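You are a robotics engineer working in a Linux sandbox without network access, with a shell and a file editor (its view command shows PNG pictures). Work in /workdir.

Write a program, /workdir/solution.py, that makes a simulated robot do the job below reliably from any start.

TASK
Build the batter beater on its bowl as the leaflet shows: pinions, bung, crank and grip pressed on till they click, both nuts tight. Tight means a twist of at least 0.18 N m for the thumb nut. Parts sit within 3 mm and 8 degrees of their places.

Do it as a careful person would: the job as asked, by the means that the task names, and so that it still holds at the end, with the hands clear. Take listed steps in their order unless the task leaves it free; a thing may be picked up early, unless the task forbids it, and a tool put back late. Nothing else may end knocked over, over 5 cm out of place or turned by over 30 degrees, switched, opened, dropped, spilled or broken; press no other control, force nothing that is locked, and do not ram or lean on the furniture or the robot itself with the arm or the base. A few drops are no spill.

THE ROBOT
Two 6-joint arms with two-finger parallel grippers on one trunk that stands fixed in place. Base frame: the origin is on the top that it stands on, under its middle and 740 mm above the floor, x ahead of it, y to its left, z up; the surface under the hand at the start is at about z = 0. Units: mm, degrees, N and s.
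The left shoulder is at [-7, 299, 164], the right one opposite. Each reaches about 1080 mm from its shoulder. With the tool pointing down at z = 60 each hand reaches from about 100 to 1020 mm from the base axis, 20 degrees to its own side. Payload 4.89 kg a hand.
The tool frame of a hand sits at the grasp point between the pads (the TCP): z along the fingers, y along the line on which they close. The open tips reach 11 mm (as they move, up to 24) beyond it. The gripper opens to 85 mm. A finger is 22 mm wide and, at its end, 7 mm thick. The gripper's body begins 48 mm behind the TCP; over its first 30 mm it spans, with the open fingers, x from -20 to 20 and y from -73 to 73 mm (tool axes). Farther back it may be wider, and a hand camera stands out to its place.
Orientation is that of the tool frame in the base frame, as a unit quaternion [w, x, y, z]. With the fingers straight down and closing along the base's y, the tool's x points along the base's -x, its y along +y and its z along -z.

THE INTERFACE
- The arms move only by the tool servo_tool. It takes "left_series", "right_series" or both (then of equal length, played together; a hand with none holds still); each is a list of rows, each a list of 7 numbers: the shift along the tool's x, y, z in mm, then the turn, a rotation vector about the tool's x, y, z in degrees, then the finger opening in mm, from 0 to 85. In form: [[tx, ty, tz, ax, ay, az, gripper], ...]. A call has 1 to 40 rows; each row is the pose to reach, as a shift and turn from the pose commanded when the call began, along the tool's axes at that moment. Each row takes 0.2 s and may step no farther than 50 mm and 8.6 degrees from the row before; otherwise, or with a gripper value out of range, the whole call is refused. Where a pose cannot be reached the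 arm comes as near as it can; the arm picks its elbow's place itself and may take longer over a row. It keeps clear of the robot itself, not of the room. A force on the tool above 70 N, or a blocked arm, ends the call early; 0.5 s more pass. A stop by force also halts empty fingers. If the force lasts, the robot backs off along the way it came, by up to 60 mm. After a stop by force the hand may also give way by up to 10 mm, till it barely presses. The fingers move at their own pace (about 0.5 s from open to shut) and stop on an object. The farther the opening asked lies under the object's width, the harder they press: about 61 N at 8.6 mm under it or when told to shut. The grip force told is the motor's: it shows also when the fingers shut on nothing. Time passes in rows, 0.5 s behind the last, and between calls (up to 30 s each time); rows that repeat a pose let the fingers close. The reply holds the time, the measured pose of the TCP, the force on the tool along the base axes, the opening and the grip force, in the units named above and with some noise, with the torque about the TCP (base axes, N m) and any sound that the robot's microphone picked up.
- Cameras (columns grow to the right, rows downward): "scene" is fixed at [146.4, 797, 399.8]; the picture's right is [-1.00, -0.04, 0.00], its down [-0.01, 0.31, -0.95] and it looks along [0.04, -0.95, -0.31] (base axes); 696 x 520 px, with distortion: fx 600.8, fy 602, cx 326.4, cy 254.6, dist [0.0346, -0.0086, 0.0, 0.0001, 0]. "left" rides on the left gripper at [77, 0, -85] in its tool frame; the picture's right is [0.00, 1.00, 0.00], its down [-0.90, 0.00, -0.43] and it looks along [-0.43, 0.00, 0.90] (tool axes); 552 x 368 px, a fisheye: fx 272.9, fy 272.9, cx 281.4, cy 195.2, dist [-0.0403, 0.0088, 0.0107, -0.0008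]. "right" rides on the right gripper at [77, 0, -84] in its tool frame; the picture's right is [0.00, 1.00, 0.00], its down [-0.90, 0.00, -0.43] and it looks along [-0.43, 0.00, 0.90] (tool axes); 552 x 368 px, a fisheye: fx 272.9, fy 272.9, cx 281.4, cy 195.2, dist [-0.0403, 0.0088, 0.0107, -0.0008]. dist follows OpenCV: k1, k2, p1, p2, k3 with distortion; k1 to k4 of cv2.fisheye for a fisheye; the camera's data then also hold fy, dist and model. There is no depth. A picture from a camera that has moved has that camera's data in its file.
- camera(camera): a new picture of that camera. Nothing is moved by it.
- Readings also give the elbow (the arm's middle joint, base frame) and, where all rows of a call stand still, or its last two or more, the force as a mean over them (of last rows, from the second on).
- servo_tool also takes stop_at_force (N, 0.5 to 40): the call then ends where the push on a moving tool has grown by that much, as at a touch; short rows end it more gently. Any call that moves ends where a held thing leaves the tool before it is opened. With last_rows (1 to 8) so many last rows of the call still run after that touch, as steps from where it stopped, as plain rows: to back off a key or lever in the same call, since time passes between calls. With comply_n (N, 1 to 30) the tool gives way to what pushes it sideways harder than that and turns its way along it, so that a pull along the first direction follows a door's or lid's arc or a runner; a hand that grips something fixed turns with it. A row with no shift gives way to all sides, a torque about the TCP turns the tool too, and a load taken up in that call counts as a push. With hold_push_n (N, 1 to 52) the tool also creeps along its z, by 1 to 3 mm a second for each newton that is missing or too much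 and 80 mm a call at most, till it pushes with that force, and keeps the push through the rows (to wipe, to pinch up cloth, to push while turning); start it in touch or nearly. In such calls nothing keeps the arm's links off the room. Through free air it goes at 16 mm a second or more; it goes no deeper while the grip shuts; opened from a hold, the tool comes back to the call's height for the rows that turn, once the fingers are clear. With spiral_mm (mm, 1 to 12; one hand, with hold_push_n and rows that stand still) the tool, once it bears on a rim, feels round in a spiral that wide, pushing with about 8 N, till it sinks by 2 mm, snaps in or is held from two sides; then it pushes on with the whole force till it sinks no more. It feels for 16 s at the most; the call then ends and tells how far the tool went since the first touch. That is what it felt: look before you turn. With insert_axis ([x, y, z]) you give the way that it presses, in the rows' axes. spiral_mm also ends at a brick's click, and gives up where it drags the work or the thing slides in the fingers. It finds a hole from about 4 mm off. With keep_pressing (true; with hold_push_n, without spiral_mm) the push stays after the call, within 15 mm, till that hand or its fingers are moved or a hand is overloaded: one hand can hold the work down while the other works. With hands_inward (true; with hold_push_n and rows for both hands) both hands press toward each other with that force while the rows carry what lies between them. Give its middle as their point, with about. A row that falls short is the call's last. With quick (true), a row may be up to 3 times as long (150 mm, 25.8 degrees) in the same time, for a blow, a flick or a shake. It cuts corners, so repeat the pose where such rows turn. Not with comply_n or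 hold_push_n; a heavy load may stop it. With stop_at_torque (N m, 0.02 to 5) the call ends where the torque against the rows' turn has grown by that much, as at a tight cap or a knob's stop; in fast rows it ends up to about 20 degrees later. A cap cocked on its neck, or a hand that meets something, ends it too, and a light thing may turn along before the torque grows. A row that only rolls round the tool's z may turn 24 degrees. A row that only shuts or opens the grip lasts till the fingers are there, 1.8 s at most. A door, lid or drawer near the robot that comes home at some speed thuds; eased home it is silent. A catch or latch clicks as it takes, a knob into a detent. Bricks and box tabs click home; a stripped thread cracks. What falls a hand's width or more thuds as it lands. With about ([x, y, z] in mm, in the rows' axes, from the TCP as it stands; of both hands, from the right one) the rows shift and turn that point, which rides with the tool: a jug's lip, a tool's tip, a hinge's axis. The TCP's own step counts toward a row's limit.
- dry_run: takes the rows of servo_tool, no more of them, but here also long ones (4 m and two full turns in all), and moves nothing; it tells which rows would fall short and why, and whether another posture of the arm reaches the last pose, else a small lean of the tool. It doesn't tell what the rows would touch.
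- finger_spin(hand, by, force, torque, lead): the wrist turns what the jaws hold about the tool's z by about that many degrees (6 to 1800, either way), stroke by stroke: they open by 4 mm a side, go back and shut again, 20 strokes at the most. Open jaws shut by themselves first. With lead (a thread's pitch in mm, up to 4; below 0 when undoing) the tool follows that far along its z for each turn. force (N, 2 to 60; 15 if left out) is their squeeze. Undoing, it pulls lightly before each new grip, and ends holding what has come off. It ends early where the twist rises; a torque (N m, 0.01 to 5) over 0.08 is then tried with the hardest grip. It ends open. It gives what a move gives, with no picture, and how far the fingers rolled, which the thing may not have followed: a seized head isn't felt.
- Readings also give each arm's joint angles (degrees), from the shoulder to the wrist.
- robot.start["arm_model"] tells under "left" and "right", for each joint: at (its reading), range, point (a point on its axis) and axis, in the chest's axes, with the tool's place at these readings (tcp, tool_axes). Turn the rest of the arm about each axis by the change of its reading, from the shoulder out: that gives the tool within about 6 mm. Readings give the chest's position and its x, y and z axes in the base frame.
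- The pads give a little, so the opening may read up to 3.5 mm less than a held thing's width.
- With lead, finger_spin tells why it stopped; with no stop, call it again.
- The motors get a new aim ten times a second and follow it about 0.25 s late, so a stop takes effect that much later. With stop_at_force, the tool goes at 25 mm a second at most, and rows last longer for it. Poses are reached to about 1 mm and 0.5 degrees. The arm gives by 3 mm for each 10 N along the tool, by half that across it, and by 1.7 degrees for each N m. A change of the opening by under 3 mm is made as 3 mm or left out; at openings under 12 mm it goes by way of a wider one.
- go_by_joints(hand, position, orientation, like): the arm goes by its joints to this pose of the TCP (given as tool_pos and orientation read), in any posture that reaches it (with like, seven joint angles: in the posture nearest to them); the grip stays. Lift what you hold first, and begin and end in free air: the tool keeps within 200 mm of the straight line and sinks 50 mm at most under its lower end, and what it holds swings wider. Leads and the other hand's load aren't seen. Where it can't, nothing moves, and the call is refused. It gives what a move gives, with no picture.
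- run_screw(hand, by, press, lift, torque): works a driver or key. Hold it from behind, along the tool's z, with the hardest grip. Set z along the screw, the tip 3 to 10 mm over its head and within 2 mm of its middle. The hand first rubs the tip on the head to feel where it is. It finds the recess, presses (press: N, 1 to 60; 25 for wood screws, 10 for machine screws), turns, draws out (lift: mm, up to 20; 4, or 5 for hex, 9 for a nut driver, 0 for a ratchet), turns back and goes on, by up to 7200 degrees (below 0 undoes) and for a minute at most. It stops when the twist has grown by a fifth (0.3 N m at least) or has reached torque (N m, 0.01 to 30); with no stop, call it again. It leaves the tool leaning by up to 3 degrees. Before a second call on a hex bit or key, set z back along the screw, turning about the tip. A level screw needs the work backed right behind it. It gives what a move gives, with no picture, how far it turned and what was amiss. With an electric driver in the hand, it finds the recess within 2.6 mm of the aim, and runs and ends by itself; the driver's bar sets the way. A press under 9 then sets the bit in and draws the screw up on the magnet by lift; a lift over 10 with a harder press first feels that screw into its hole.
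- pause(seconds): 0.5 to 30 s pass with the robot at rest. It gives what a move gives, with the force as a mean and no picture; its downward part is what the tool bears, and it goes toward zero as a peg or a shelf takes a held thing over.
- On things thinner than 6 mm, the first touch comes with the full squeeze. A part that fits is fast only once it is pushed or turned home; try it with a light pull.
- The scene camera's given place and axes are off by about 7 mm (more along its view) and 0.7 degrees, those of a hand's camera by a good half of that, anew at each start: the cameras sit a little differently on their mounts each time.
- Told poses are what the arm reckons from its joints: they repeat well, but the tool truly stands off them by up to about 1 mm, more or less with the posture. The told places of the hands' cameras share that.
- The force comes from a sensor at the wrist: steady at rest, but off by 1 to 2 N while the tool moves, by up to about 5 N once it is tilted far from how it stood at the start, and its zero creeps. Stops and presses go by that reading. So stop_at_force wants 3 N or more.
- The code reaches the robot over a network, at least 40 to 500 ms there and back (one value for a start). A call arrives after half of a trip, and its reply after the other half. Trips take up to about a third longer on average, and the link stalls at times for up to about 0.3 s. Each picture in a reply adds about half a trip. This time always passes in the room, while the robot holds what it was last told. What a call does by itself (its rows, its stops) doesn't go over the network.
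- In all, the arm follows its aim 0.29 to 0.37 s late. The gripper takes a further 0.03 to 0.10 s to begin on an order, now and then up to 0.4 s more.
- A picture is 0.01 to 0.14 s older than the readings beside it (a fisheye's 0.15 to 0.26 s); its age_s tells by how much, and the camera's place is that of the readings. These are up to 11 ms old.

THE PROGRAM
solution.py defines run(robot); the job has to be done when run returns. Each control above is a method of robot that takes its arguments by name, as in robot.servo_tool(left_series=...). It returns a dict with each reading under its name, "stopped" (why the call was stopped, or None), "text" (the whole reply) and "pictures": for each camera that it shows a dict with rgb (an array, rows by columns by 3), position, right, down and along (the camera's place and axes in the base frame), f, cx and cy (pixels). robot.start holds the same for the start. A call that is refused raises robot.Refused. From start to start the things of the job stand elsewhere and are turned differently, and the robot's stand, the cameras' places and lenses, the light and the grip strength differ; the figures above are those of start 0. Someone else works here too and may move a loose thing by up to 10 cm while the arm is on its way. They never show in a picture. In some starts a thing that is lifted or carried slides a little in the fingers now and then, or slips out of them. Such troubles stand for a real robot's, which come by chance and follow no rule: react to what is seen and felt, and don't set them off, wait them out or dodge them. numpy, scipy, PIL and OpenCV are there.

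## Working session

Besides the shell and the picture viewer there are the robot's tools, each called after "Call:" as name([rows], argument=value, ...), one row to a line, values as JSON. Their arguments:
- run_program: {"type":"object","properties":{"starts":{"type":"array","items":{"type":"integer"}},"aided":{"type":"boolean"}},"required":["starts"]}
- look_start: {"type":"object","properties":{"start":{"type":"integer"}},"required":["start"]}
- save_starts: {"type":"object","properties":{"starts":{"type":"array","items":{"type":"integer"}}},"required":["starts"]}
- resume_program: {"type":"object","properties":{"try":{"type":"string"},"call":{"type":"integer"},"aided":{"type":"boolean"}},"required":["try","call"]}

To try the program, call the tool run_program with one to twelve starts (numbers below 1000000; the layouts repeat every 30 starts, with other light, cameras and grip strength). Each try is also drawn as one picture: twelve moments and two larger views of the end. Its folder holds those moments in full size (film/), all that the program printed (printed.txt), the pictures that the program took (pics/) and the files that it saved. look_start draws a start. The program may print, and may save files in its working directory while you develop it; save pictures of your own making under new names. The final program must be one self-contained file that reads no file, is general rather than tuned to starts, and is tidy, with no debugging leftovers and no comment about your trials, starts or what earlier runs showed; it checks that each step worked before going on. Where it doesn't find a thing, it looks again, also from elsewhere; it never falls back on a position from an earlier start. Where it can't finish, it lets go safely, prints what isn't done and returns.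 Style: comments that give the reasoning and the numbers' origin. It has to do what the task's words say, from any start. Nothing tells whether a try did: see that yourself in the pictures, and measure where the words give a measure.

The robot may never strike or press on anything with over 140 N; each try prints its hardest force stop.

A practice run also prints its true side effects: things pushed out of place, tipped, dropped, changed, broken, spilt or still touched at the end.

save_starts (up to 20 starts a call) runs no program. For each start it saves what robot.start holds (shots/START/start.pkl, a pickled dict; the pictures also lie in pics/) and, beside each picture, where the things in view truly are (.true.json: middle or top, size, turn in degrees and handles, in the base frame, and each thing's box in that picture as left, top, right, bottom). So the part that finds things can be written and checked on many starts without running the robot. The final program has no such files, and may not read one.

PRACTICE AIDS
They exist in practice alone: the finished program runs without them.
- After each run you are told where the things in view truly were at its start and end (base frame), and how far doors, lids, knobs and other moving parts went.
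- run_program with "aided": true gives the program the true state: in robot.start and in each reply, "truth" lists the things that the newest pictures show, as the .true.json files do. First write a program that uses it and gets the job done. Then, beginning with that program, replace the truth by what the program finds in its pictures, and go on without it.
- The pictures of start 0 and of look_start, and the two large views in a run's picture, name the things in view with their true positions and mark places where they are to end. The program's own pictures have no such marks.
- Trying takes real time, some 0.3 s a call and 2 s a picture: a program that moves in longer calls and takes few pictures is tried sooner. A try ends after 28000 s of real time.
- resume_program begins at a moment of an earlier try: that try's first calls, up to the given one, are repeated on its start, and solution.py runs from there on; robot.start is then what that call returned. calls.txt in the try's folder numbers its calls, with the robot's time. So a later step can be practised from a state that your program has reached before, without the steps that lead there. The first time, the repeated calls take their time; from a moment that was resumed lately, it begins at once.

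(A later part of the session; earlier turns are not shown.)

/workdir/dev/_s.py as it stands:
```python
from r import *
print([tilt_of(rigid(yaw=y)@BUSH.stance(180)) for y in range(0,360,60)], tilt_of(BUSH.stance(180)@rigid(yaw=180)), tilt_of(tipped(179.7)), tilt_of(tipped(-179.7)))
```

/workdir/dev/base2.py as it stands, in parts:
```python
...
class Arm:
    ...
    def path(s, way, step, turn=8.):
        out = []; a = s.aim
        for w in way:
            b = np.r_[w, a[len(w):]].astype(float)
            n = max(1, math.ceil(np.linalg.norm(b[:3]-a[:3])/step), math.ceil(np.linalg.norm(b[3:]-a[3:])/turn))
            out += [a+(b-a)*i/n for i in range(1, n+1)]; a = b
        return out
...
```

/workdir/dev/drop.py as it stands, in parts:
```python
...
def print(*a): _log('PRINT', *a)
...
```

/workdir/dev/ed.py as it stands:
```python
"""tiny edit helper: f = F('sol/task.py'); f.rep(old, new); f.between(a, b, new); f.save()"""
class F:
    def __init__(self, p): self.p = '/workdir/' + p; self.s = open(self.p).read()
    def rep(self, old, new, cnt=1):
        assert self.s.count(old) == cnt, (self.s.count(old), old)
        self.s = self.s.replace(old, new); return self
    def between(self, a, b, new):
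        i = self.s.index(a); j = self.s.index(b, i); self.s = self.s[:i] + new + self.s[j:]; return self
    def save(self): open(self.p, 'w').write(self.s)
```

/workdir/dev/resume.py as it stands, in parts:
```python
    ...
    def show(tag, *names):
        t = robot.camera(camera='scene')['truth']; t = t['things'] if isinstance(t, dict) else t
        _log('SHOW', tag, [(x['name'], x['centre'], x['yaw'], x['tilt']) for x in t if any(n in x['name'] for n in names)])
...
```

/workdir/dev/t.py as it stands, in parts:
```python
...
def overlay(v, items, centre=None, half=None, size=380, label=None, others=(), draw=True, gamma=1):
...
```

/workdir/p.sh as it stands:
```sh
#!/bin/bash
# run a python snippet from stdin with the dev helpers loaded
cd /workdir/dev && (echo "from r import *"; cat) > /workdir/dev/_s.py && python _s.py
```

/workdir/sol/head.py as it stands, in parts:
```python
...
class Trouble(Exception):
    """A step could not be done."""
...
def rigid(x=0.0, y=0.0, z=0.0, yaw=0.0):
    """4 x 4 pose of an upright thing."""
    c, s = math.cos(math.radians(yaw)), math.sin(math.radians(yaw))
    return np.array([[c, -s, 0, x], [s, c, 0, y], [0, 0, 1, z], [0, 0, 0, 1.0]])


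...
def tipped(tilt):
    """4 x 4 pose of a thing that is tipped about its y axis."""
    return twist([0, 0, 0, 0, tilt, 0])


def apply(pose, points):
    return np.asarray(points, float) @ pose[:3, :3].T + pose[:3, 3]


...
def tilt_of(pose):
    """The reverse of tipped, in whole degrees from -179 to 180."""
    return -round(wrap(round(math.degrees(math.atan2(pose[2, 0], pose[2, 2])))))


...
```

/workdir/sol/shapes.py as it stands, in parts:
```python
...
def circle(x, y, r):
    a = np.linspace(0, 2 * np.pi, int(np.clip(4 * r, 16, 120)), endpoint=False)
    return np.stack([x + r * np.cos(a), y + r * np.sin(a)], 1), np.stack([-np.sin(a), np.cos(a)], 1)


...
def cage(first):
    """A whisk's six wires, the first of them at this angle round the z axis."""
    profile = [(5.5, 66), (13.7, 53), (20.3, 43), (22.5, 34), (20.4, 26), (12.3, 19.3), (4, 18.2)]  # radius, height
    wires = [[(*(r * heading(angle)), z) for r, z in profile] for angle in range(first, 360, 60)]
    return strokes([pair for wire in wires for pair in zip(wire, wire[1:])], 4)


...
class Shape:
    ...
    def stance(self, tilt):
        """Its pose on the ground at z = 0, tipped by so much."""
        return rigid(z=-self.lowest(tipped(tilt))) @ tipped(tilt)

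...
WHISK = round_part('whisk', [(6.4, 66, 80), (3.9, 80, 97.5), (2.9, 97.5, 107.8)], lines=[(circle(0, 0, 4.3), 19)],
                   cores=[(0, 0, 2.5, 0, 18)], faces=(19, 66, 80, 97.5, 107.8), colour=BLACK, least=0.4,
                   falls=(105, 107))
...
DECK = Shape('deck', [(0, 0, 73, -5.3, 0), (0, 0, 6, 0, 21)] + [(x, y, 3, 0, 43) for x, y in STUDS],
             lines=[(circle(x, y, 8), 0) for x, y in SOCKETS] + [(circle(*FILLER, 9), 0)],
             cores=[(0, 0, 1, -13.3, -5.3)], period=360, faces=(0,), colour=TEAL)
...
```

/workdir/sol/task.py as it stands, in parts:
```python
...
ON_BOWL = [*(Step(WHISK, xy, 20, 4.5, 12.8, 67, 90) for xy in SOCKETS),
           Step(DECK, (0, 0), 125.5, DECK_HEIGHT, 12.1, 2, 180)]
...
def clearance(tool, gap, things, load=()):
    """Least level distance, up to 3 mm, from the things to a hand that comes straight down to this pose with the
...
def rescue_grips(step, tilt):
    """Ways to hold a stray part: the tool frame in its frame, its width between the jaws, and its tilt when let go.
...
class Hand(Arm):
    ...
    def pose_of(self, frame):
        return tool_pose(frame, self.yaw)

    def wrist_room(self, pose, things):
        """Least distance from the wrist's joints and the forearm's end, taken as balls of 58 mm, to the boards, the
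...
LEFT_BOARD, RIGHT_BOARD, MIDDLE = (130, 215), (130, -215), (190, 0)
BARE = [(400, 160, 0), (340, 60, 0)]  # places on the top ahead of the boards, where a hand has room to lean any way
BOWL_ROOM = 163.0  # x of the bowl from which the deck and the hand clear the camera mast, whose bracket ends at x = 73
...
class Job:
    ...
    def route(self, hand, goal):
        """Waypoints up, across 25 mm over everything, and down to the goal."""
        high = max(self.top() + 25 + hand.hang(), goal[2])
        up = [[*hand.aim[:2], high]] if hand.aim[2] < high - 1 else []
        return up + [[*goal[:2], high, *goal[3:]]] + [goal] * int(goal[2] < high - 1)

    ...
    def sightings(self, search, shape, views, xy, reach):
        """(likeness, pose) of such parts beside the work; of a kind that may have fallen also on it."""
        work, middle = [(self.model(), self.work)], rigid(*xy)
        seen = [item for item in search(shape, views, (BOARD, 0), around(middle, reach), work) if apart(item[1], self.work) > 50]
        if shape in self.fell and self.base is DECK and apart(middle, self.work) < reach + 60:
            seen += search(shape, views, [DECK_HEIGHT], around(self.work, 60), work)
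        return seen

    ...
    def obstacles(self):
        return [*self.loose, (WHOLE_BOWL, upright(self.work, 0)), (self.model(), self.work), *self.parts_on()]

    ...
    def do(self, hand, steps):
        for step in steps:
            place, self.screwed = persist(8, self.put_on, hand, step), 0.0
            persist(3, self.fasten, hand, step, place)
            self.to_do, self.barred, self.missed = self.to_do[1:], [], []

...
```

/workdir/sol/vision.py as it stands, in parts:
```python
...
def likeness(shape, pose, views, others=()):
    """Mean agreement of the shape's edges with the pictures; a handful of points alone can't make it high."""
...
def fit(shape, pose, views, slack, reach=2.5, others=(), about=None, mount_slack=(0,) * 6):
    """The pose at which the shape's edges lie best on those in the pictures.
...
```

```bash
cd /workdir && awk '/^-- rescue/{c++} c==1' runs/048_start47/log.txt | sed -e 's/short by.*//' -e 's/dry *[0-9]*:/dry/' | grep -v "every row" | cut -c1-70 | uniq -c | head -24; ./p.sh <<'E'
v=rv(48,47,5); j,h=mk(v); h.side=-1; h.yaw=90; h.aim=np.array([222,62,105,90,0,0.]); h.pose=h.aim.copy()
j.loose=[(DECK,rigid(54,193,23.3))]; things=j.obstacles()
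st=ON_BOWL[0]
for tilt in (105,108):
  for gi,(grip,w,rel) in enumerate(rescue_grips(st,tilt)[:3]):
    load=apply(np.linalg.inv(grip),WHISK.points[::5])
    def f(T,load=()):
        g=h.pose_of(T); return f'{g[3]:.0f}:{clearance(T,w+10,things,load):.0f}/{min(h.wrist_room(p,things) for p in (setattr(h,"opening",20) or h.path(j.route(h,g),40,15))):.0f}'
    T=rigid(400,160,0,0)@WHISK.stance(tilt)@grip
    print(tilt,gi,'pick',h.pose_of(T)[4].round(),*[f(rigid(400,160,0,y)@WHISK.stance(tilt)@grip) for y in range(0,360,30)])
    print('    stand',*[f(rigid(191,248,10,y)@grip,load) for y in range(0,360,30)])
E
```

```text
      1 -- rescue
      3   no way
      1   dry joint 6 at its end (1 is at the shoulder); 
      1   no way
      1 * grasp [89.  -0.3] at [223.  48.  34.]
      1 * grasp [60. -0.] at [364.  97.  26.]
     11   no way
      1   dry joint 6 at its end (1 is at the shoulder); 
      6   no way
      1   dry joint 6 at its end (1 is at the shoulder); 
      1   no way
      1   dry joint 6 at its end (1 is at the shoulder); 
      3   no way
      1   dry joint 6 at its end (1 is at the shoulder); 
      3   no way
      1   dry joint 6 at its end (1 is at the shoulder); 
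      1   no way
      1   dry joint 6 at its end (1 is at the shoulder); 
      1   no way
      1   dry joint 6 at its end (1 is at the shoulder); 
      2   no way
      1   dry joint 6 at its end (1 is at the shoulder); 
      1   no way
      1   dry joint 6 at its end (1 is at the shoulder); 
105 0 pick 50.0 180:-24/-63 210:-24/57 240:-24/65 -90:-24/113 -60:-24/113 -30:-24/57 -0:-24/-20 30:-24/-42 60:-24/-45 90:-24/-39 120:-24/-142 150:-24/-87
    stand 180:3/97 210:3/21 240:3/-13 -90:3/1 -60:3/24 -30:3/4 -0:3/33 30:3/118 60:3/150 90:3/171 120:3/114 150:3/114
105 1 pick -55.0 0:3/-59 30:3/83 60:3/95 90:3/95 120:3/95 150:3/39 180:3/-29 210:-18/-66 240:-48/-48 -90:0/-49 -60:-1/-160 -30:2/-97
    stand 0:3/94 30:3/45 60:3/10 90:3/15 120:3/40 150:3/18 180:3/29 210:3/77 240:3/94 -90:3/161 -60:3/132 -30:3/132
105 2 pick 30.0 180:3/-44 210:3/33 240:3/79 -90:3/105 -60:3/119 -30:3/84 -0:3/43 30:3/21 60:-4/19 90:0/-11 120:1/-86 150:3/-59
    stand 180:3/26 210:3/-2 240:3/-82 -90:3/-77 -60:3/-65 -30:3/-52 -0:3/59 30:3/88 60:3/88 90:3/88 120:3/88 150:3/68
108 0 pick 53.0 180:-31/-61 210:-31/55 240:-31/64 -90:-31/102 -60:-31/102 -30:-31/46 -0:-31/-20 30:-31/-56 60:-45/-52 90:-31/-46 120:-31/-153 150:-31/-93
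    stand 180:3/96 210:3/21 240:3/-13 -90:3/1 -60:3/25 -30:3/4 -0:3/33 30:3/119 60:3/150 90:3/171 120:3/114 150:3/114
108 1 pick -58.0 0:3/-57 30:3/84 60:3/84 90:3/84 120:3/84 150:3/27 180:3/-43 210:-18/-77 240:-50/-45 -90:0/-57 -60:-1/-171 -30:2/-104
    stand 0:3/94 30:3/45 60:3/10 90:3/15 120:3/40 150:3/19 180:3/29 210:3/77 240:3/95 -90:3/160 -60:3/132 -30:3/132
108 2 pick 33.0 180:3/-46 210:3/40 240:3/74 -90:3/106 -60:3/129 -30:3/87 -0:3/34 30:3/10 60:-4/8 90:0/-14 120:1/-92 150:3/-62
    stand 180:3/25 210:3/-2 240:3/-83 -90:3/-77 -60:3/-65 -30:3/-51 -0:3/59 30:3/88 60:3/88 90:3/88 120:3/88 150:3/67
```

```bash
cd /workdir && ls shots | tr '\n' ' '; python - <<'E'
import pickle,cv2,numpy as np,glob
ims=[]
for s in sorted(int(d.split('/')[1]) for d in glob.glob('shots/*'))[:30]:
    d=pickle.load(open(f'shots/{s}/start.pkl','rb'))['pictures']['scene']
    im=np.ascontiguousarray(d['rgb'][...,::-1]); R=np.array([d['right'],d['down'],d['along']])
    for P in [(400,160,0),(340,60,0),(420,280,0),(560,280,0),(420,420,0)]:
        x,y,z=R@(np.array(P)-d['position']); cv2.circle(im,(int(d['cx']+d['f']*x/z),int(d['cy']+d['f']*y/z)),7,(0,0,255),-1)
    ims.append(cv2.resize(im[130:],(260,146),interpolation=cv2.INTER_AREA))
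while len(ims)%6: ims.append(ims[0]*0)
cv2.imwrite('m.png',np.vstack([np.hstack(ims[i:i+6]) for i in range(0,len(ims),6)]))
E
```

```text
0 1 10 11 12 13 14 15 16 17 18 19 2 20 21 22 23 24 25 26 27 28 29 3 4 5 6 7 8 9 
```

View /workdir/m.png

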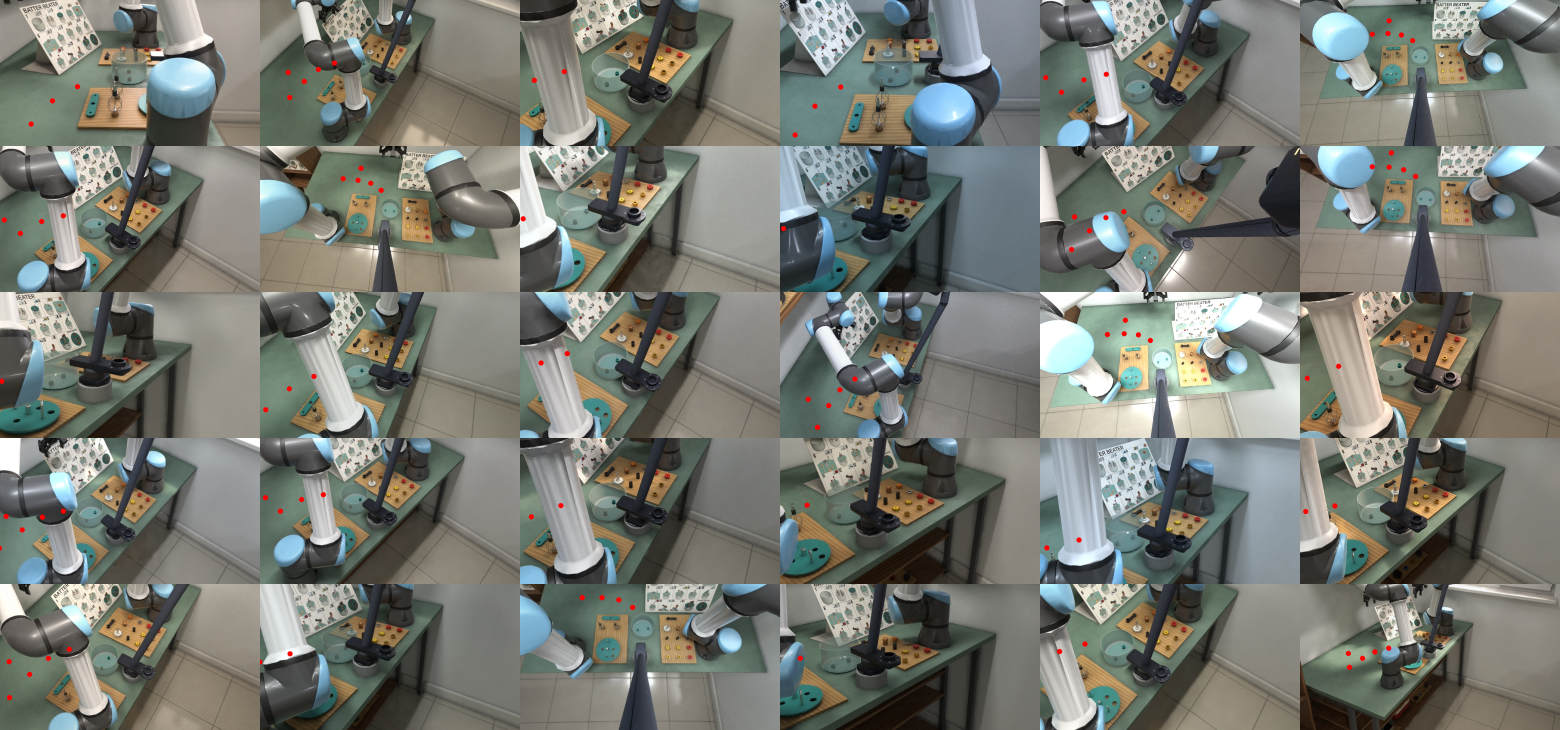

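View /workdir/runs/047_start45/film.png

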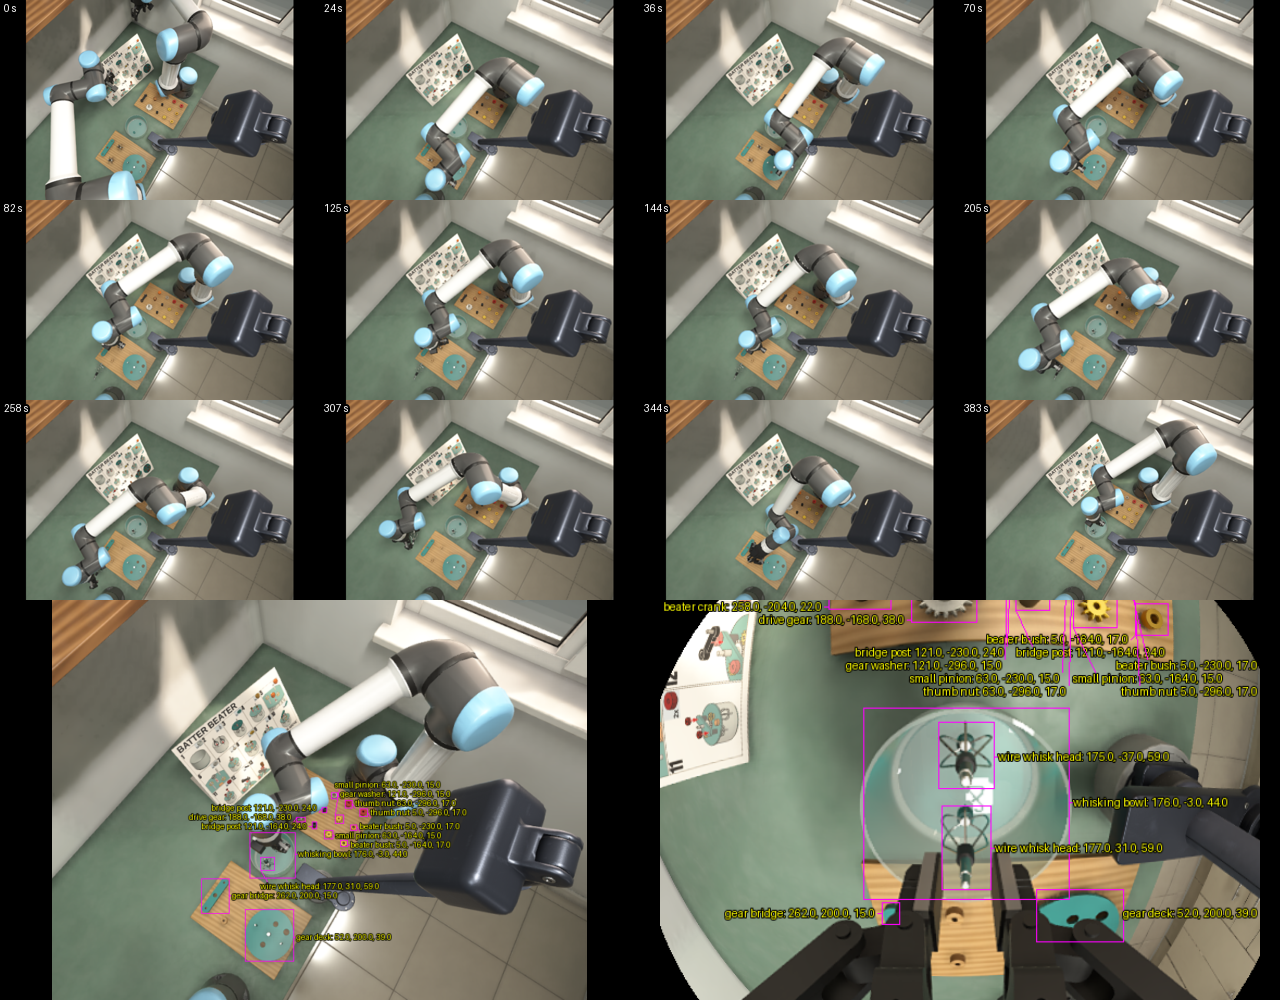

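```bash
cd /workdir && ./p.sh <<'E'
v=rv(48,47,5); j,h=mk(v); h.side=-1; h.yaw=90; h.aim=np.array([222,62,105,90,0,0.]); h.pose=h.aim.copy()
j.loose=[(DECK,rigid(54,193,23.3))]; things=j.obstacles()
st=ON_BOWL[0]
for spot in ((400,300),(420,340)):
  for gi,(grip,w,rel) in list(enumerate(rescue_grips(st,105)))[1:3]:
    def f(T,load=()):
        g=h.pose_of(T); return f'{g[3]:.0f}:{clearance(T,w+10,things,load):.0f}/{min(h.wrist_room(p,things) for p in (setattr(h,"opening",20) or h.path(j.route(h,g),40,15))):.0f}'
    print(spot,gi,*[f(rigid(*spot,0,y)@WHISK.stance(105)@grip) for y in range(0,360,30)])
views=[rv(48,47,n) for n in (3,4,5)]; j.fell={WHISK:0}
import time; t=time.time()
r=j.sightings(find_fallen,WHISK,views,(222,62),30); print(time.time()-t)
for a,p in r: print(round(a,2),tilt_of(p),p[:3,3],apply(p,[0,0,107.8]),apply(p,[0,0,54]))
p=r[0][1]
for first in (0,10,20,30,40,50):
    m=replace(WHISK.lying[105],wires=cage(first))
    q=rigid(223,71,23,-91)@tipped(113)@rigid(z=-54)
    q=fit(m,q,views,(2,2,2,2,2,10),3.5); print(first,round(likeness(m,q,views),2),tilt_of(q),apply(q,[0,0,107.8]))
cv2.imwrite('/workdir/m.png',np.hstack([overlay(v,[(WHISK.lying[105],p)],size=400) for v in views]))
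E
```

```text
(400, 300) 1 0:3/81 30:3/95 60:3/95 90:3/95 120:3/95 150:3/74 180:3/5 210:3/-36 240:3/-70 -90:3/-99 -60:3/-157 -30:3/-76
(400, 300) 2 180:3/67 210:3/83 240:3/86 -90:3/132 -60:3/153 -30:3/123 -0:3/85 30:3/38 60:3/11 90:3/-43 120:3/-95 150:3/-42
(420, 340) 1 0:3/95 30:3/95 60:3/95 90:3/95 120:3/95 150:3/90 180:3/3 210:3/-24 240:3/-46 -90:3/-121 -60:3/-151 -30:3/-37
(420, 340) 2 180:3/76 210:3/81 240:3/86 -90:3/132 -60:3/142 -30:3/122 -0:3/93 30:3/41 60:3/-7 90:3/-63 120:3/-78 150:3/-2
7.288057327270508
0.37 108 [225.41 122.12  39.64] [220.77  19.59   6.66] [223.09  70.76  23.12]
0 0.3 113 [221.09  21.14   3.11]
10 0.26 112 [221.2   21.14   3.83]
20 0.4 113 [221.12  21.12   3.02]
30 0.44 113 [220.93  21.     3.1 ]
40 0.38 113 [221.    21.05   2.99]
50 0.3 113 [221.01  21.14   3.14]
```

View /workdir/m.png

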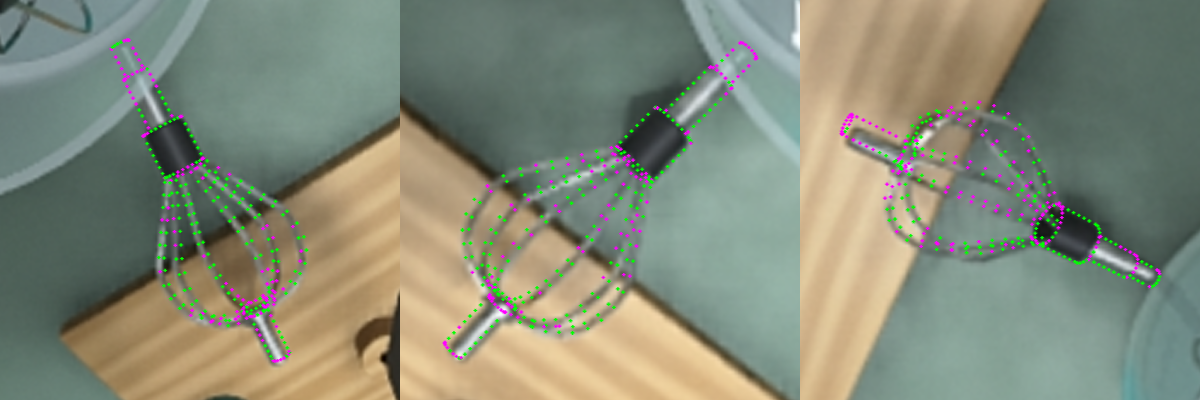

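```bash
cd /workdir/dev && python - <<'E'
from ed import F
f=F('sol/task.py')
f.rep("BARE = [(400, 160, 0), (340, 60, 0)]  # places on the top ahead of the boards, where a hand has room to lean any way","BARE = [(400, 160, 0), (400, 300, 0), (340, 60, 0)]  # on the top ahead of the boards, where a hand has room to lean")
f.save()
E
cd ..; python dev/resume.py 46 47 25 <<'E'
job.stands=[(191.,248.,10.),(198.,159.,10.)]; job.fell[WHISK]=np.array([222,100.])
job.loose=[(WHISK, rigid(223,71,23,-91)@tipped(113)@rigid(z=-54)),(DECK,rigid(54,193,23.3))]
def _no(*a): raise Trouble('survey')
job.survey=_no
try: job.do(right, ON_BOWL[1:2]); show('end','whisk')
except Trouble: pass
E
```

```text
picture was call 76
```

Call:
resume_program(try="046_start47", call=76, aided=true)

```text
start 47: the program ran to its end; ended at 273 s after 358 calls; force stops 0; side effects: none; picture: runs/049_start47/film.png
truly, at the start (base frame, mm): whisking bowl middle [142.0, -22.0, 44.0], turned -84.0 degrees; wire whisk head middle [191.0, 248.0, 64.0], turned -86.0 degrees; wire whisk head middle [198.0, 158.0, 64.0], turned -86.0 degrees; gear deck middle [55.0, 193.0, 39.0], turned -86.0 degrees; beater bush middle [5.0, -164.0, 17.0], turned -90.0 degrees; bridge post middle [121.0, -164.0, 24.0], turned -90.0 degrees; beater bush middle [5.0, -230.0, 17.0], turned -90.0 degrees; bridge post middle [121.0, -230.0, 24.0], turned -90.0 degrees; gear washer middle [121.0, -296.0, 15.0], turned -90.0 degrees; drive gear middle [188.0, -168.0, 38.0], turned -90.0 degrees; gear bridge middle [264.0, 208.0, 15.0], turned 4.0 degrees; small pinion middle [63.0, -164.0, 15.0], turned -90.0 degrees; thumb nut middle [5.0, -296.0, 17.0], turned -90.0 degrees; small pinion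 middle [63.0, -230.0, 15.0], turned -90.0 degrees; thumb nut middle [63.0, -296.0, 17.0], turned -90.0 degrees; beater crank middle [258.0, -204.0, 22.0], turned -90.0 degrees
truly, at the end (base frame, mm): whisking bowl middle [224.0, -47.0, 44.0], turned -85.0 degrees; wire whisk head middle [221.0, -13.0, 59.0], turned -81.0 degrees; wire whisk head middle [223.0, 71.0, 23.0], turned 144.0 degrees; gear deck middle [55.0, 193.0, 39.0], turned -86.0 degrees; beater bush middle [5.0, -164.0, 17.0], turned -90.0 degrees; bridge post middle [121.0, -164.0, 24.0], turned -90.0 degrees; beater bush middle [5.0, -230.0, 17.0], turned -90.0 degrees; bridge post middle [121.0, -230.0, 24.0], turned -90.0 degrees; drive gear middle [188.0, -168.0, 38.0], turned -90.0 degrees; gear bridge middle [264.0, 208.0, 15.0], turned 4.0 degrees; small pinion middle [63.0, -164.0, 15.0], turned -90.0 degrees; thumb nut middle [5.0, -296.0, 17.0], turned -90.0 degrees; small pinion middle [63.0, -230.0, 15.0], turned -90.0 degrees; thumb nut middle [63.0, -296.0, 17.0], turned -90.0 degrees; beater crank middle [258.0, -204.0, 22.0], turned -90.0 degrees; crank grip middle [185.0, -238.0, 27.0], turned -90.0 degrees
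[273s #358 p3] Trying again: the hand found no way to the whisk.
```

```bash
cd /workdir && grep -v "dry\|no way\|^  [lr] \|  pic\|\* work" runs/049_start47/log.txt | cut -c1-170 | uniq -w 9 -c | head -50
```

```text
      1 ==== whisk (0, -34) t=0 #0
      1 -- inspect whisk p0 [223.0, 62.0, 19.0] t113
      3 * grasp [58.5 -0. ] at [223.  62. 104.]
      1 * inspected p3 [223.0, 61.0, 22.0] t108 [([224.0, -47.0, 44.0], -85.0, 0), ([221.0, -13.0, 59.0], -81.0, 0), ([223.0, 71.0, 23.0], 144.0, 113)]
      1 -- rescue
     69 * grasp [88.9  0.4] at [222.  49.  31.]
      1 ==== whisk (0, -34) t=273 #358
```

```bash
cd /workdir && awk '/^-- rescue/{c++} c==1' runs/049_start47/log.txt | sed -e 's/short by.*//' -e 's/(1 is.*//' | grep -v "every row\|no way" | cut -c1-70 | uniq -c | head -44; python - <<'E'
import pickle
d=pickle.load(open('/workdir/shots/17/start.pkl','rb'))
for h in ('left','right'): print(h,d[h+'_joint angles'],[(j['at'],j['range']) for j in d['arm_model'][h]['joints']] if 'joints' in d['arm_model'][h] else d['arm_model'][h])
E
```

```text
      1 -- rescue
      1   dry  2: joint 6 at its end 
      1 * grasp [88.9  0.4] at [222.  49.  31.]
      1 * grasp [60. -0.] at [364.  97.  26.]
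      1 * grasp [60. -0.] at [364. 237.  26.]
      1 * grasp [60. 33.] at [357. 226.  28.]
      1   dry  6: the arm would meet the robot's body; 
      1   dry  5: the arm would meet the robot's body; 
      1   dry  5: the arm would meet the other arm; 
      1   dry  8: joint 3 at its end 
      1   dry  6: the arm would meet the robot's body; 
      1   dry  5: the arm would meet the other arm; 
      1   dry  7: joint 3 at its end 
      1   dry  5: the arm would meet the other arm; 
      1   dry  8: joint 6 at its end 
      1   dry  4: the arm would meet the robot's body; 
      1   dry  3: the arm would meet the robot's body; 
      1   dry  8: joint 6 at its end 
      1   dry  3: the arm would meet the robot's body; 
      1 * grasp [60. 33.] at [357. 226.  28.]
      1   dry  6: the arm would meet the robot's body; 
      1   dry  5: the arm would meet the robot's body; 
      1   dry  5: the arm would meet the other arm; 
      1   dry  8: joint 3 at its end 
      1   dry  6: the arm would meet the robot's body; 
      1   dry  5: the arm would meet the other arm; 
      1   dry  7: joint 3 at its end 
      1   dry  5: the arm would meet the other arm; 
      1   dry  8: joint 6 at its end 
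      1   dry  4: the arm would meet the robot's body; 
      1   dry  3: the arm would meet the robot's body; 
      1   dry  8: joint 6 at its end 
      1   dry  3: the arm would meet the robot's body; 
      1 * grasp [120.  -0.] at [436. 237.  26.]
      2   dry  8: joint 6 at its end 
      1 * grasp [150.  -0.] at [463. 264.  26.]
      2   dry  8: joint 6 at its end 
      1 * grasp [180.  -0.] at [472. 300.  26.]
      1   dry  7: joint 3 at its end 
      1   dry  6: joint 3 at its end 
      1   dry  7: joint 3 at its end 
      1   dry  6: joint 3 at its end 
      1 * grasp [210.  -0.] at [463. 336.  26.]
      1   dry  6: joint 3 at its end 
left [34.4, 14.6, 0.0, 85.4, 100.0, 90.0, 34.4] {'at': [34.35, 14.57, 0.0, 85.42, 99.97, 90.0, 34.39], 'range': [[-170.0, 170.0], [-95.0, 112.0], [0.0, 0.0], [2.0, 164.0], [-66.0, 273.0], [-170.0, 170.0], [-175.0, 175.0]], 'point': [[60.0, 420.0, 0.0], [-17.9, 306.1, 0.0], [-17.9, 306.1, 0.0], [144.3, 353.9, 411.4], [463.1, 136.0, 343.3], [391.4, 31.2, 343.3], [473.9, -25.2, 243.3]], 'axis': [[0.0, 0.0, -1.0], [0.5643, 0.8256, 0.0], [0.0, 0.0, 0.0], [0.5643, 0.8256, 0.0], [-0.5643, -0.8256, 0.0], [0.8256, -0.5643, -0.0005], [0.0004, -0.0003, 1.0]], 'slides': [False, False, False, False, False, False, False], 'tcp': [473.9, -25.2, 101.2], 'tool_axes': [[-1.0, -0.0007, 0.0004], [-0.0007, 1.0, 0.0003], [-0.0004, 0.0003, -1.0]]}
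right [-74.1, -27.9, 0.0, 107.1, 79.4, 89.7, -73.8] {'at': [-74.07, -27.87, 0.0, 107.15, 79.42, 89.66, -73.78], 'range': [[-170.0, 170.0], [-95.0, 112.0], [0.0, 0.0], [2.0, 164.0], [-66.0, 273.0], [-170.0, 170.0], [-175.0, 175.0]], 'point': [[60.0, -420.0, 0.0], [192.7, -382.1, 0.0], [192.7, -382.1, 0.0], [12.2, -227.0, 375.7], [117.9, -597.4, 448.7], [240.0, -562.5, 448.7], [268.1, -658.8, 348.9]], 'axis': [[0.0, 0.0, 1.0], [0.9616, 0.2745, 0.0], [0.0, 0.0, 0.0], [0.9616, 0.2745, 0.0], [-0.9616, -0.2745, 0.0], [-0.2745, 0.9616, -0.0026], [0.0064, -0.0009, -1.0]], 'slides': [False, False, False, False, False, False, False], 'tcp': [269.0, -658.9, 206.9], 'tool_axes': [[-1.0, 0.0051, -0.0064], [0.0051, 1.0, -0.0008], [0.0064, -0.0009, -1.0]]}
```

```bash
cd /workdir && ls && wc -l sol/*.py && cat mk.sh && ls bak && ls runs | tail -20
```

```text
__pycache__
bak
dev
m.png
m2.png
mk.sh
p.sh
pics
runs
shots
sol
solution.py
start0
   71 sol/head.py
  111 sol/motion.py
  173 sol/shapes.py
  814 sol/task.py
  309 sol/vision.py
 1478 total
#!/bin/sh
cd /workdir; cat sol/head.py sol/motion.py sol/shapes.py sol/vision.py sol/task.py dev/log.py $1 > solution.py; python -m py_compile solution.py && python -m pyflakes solution.py 2>/dev/null; true
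sol_031
sol_040
sol_044
042_start56
042_start57
042_start58
042_start59
042_start60
042_start61
042_start62
043_start56
043_start57
044_start58
044_start59
045_start60
045_start61
046_start42
046_start43
046_start45
046_start47
047_start45
048_start47
049_start47
```

```bash
cd /workdir && cat sol/head.py sol/motion.py
```

```text
"""Build the batter beater on its bowl, in the leaflet's order."""
import contextlib
import itertools
import math
from dataclasses import dataclass, field, replace

import cv2
import numpy as np
from scipy import fft
from scipy.spatial.transform import Rotation


class Trouble(Exception):
    """A step could not be done."""


# ---------------------------------------------------------------- geometry

def rigid(x=0.0, y=0.0, z=0.0, yaw=0.0):
    """4 x 4 pose of an upright thing."""
    c, s = math.cos(math.radians(yaw)), math.sin(math.radians(yaw))
    return np.array([[c, -s, 0, x], [s, c, 0, y], [0, 0, 1, z], [0, 0, 0, 1.0]])


def twist(six):
    """4 x 4 pose from a shift (mm) and a rotation vector (degrees)."""
    pose = np.eye(4)
    pose[:3, :3] = cv2.Rodrigues(np.radians(np.asarray(six[3:], float)))[0]
    pose[:3, 3] = six[:3]
    return pose


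def untwist(pose):
    return np.r_[pose[:3, 3], np.degrees(cv2.Rodrigues(pose[:3, :3])[0].ravel())]


def tipped(tilt):
    """4 x 4 pose of a thing that is tipped about its y axis."""
    return twist([0, 0, 0, 0, tilt, 0])


def apply(pose, points):
    return np.asarray(points, float) @ pose[:3, :3].T + pose[:3, 3]


def yaw_of(pose):
    return math.degrees(math.atan2(pose[1, 0], pose[0, 0]))


def tilt_of(pose):
    """The reverse of tipped, in whole degrees from -179 to 180."""
    return -round(wrap(round(math.degrees(math.atan2(pose[2, 0], pose[2, 2])))))


def wrap(angle, period=360.0):
    """The angle brought to within half a period of zero."""
    return (angle + period / 2) % period - period / 2


def heading(yaw):
    return np.array([math.cos(math.radians(yaw)), math.sin(math.radians(yaw))])


def sunflower(index, spacing):
    """Points that cover a disc evenly from its middle outward; no place is farther from one than 1.2 spacings."""
    return spacing * math.sqrt(index) * heading(137.5 * index)


def apart(a, b):
    """Level distance between two poses."""
    return float(np.hypot(*(a[:2, 3] - b[:2, 3])))


# ---------------------------------------------------------------- the arms

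FINGERS_DOWN = np.diag([-1.0, 1.0, -1.0])
ROUNDING = np.array([0.8, 0.8, 0.8, 0.4, 0.4, 0.4])
GIVE = 0.39  # mm that the command runs ahead of the tool for each N of push along it


def tool_frame(pose):
    """4 x 4 frame of [x, y, z, yaw, pitch, roll]; at zero angles the fingers point down, the camera is to -x."""
    frame = np.eye(4)
    frame[:3, :3] = Rotation.from_euler('ZYX', [pose[3], -pose[4], pose[5]], degrees=True).as_matrix() @ FINGERS_DOWN
    frame[:3, 3] = pose[:3]
    return frame


def tool_pose(frame, near_yaw):
    """The reverse of tool_frame, with the yaw counted on from near_yaw."""
    yaw, pitch, roll = Rotation.from_matrix(frame[:3, :3] @ FINGERS_DOWN).as_euler('ZYX', degrees=True)
    return np.array([*frame[:3, 3], near_yaw + wrap(yaw - near_yaw), -pitch, roll])


class Arm:
    """Moves one hand through poses given in the base frame.

    servo_tool's rows count from the commanded pose, which is never told. `aim` stands in for it: it is reckoned on
    from the rows, and drawn toward the readings.
    """

    def __init__(self, robot, hand, yaw=0.0):
        self.robot, self.hand = robot, hand
        self.sounds = []
        self.opening = 85.0
        self.read(robot.start, yaw)
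        self.aim = self.pose.copy()

    def read(self, reply, near_yaw):
        w, x, y, z = reply[self.hand + '_orientation']
        self.frame = np.eye(4)
        self.frame[:3, :3] = Rotation.from_quat([x, y, z, w]).as_matrix()
        self.frame[:3, 3] = reply[self.hand + '_tool_pos']
        self.pose = tool_pose(self.frame, near_yaw)
        self.gap, self.squeeze = reply[self.hand + '_finger_gap'], reply[self.hand + '_gripper_force']
        self.force = np.array(reply[self.hand + '_force'])
        self.moment = np.array(reply[self.hand + '_moment'])
        self.stopped = reply['stopped']
        self.short = any('out of reach' in key for key in reply)
        self.leant = any('leant on' in key for key in reply)
        if 'heard' in reply:
            self.sounds.append(reply['heard'])

    def path(self, way, step, turn):
        """Poses, each with its opening, at most step mm and turn degrees apart. A short waypoint keeps the remaining
        values; a bare number is a new opening, made while the hand stands still."""
        poses, a = [], np.r_[self.aim, self.opening]
        for point in way:
            b = np.r_[a[:6], point] if np.isscalar(point) else np.r_[point, a[len(point):]]
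            count = max(1, math.ceil(np.linalg.norm(b[:3] - a[:3]) / step), math.ceil(np.linalg.norm(b[3:6] - a[3:6]) / turn))
            poses += [a + (b - a) * (i + 1) / count for i in range(count)]
            a = b
        return poses

    def rows(self, poses):
        back = np.linalg.inv(tool_frame(self.aim))
        steps = [back @ tool_frame(pose) for pose in poses]
        return {self.hand + '_series': [
            [*s[:3, 3].tolist(), *Rotation.from_matrix(s[:3, :3]).as_rotvec(degrees=True).tolist(), float(np.clip(pose[6], 0, 85))]
            for s, pose in zip(steps, poses)]}

    def reaches(self, *way):
        """Whether the arm can go this way. Only the rows' ends are tried, so the last 110 mm down are cut fine."""
        *way, goal = way
        descent = [np.add(goal, [0, 0, over, 0, 0, 0]) for over in range(110, -1, -10)]
        return self.robot.dry_run(**self.rows(self.path(way + descent, 80, 30)[-40:]))['text'].startswith('every row')

    def move(self, *way, opening=None, step=40.0, turn=8.0, rest=0, **options):
        """Go through the waypoints, then rest for so many rows. True if nothing stopped the hand."""
        self.opening = self.opening if opening is None else opening
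        poses = self.path(way or [self.aim], step, turn)
        poses += [poses[-1]] * rest
        while poses:
            # One call holds 40 rows, and its rotation vectors have to stay under half a turn.
            count = min(40, next((i for i, pose in enumerate(poses) if abs(pose[3] - self.aim[3]) > 170), 40))
            now, poses = poses[:count], poses[count:]
            reply = self.robot.servo_tool(**self.rows(now), **options)
            self.opening = now[-1][6]
            self.read(reply, (self.aim[3] + now[-1][3]) / 2)
            self.track(now[-1][:6], options)
            if self.stopped or self.short or self.leant:
                return False
        return True

    def push(self):
        """The force with which the tool presses down; a reading is off by up to 3 N, or 6 N if the tool leans far."""
        return self.force[2] if self.force[2] > (3 if abs(self.pose[4]) < 20 else 7) else 0.0

    def track(self, goal, options):
        """Bring the stand-in for the commanded pose up to date after a call."""
        push = self.push()
        # The arm stops at whole millimetres and half degrees, so an error up to that says little about the command.
        # It is heeded in part after long moves, where it averages out, and not at all in fine ones.
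        error, far = self.pose - goal, np.linalg.norm(goal[:3] - self.aim[:3]) > 30
        self.aim = self.pose - np.clip(error, -ROUNDING, ROUNDING) * (0.7 if far else 1)
        if push or 'hold_push_n' in options:
            self.aim[[0, 1, 4, 5]] = goal[[0, 1, 4, 5]]  # a pressing arm bends sideways and springs back
        if push or self.stopped or 'hold_push_n' in options:
            self.aim[2] = self.pose[2] - GIVE * push

    def to_height(self, z, **options):
        return self.move([*self.aim[:2], z], **options)
```

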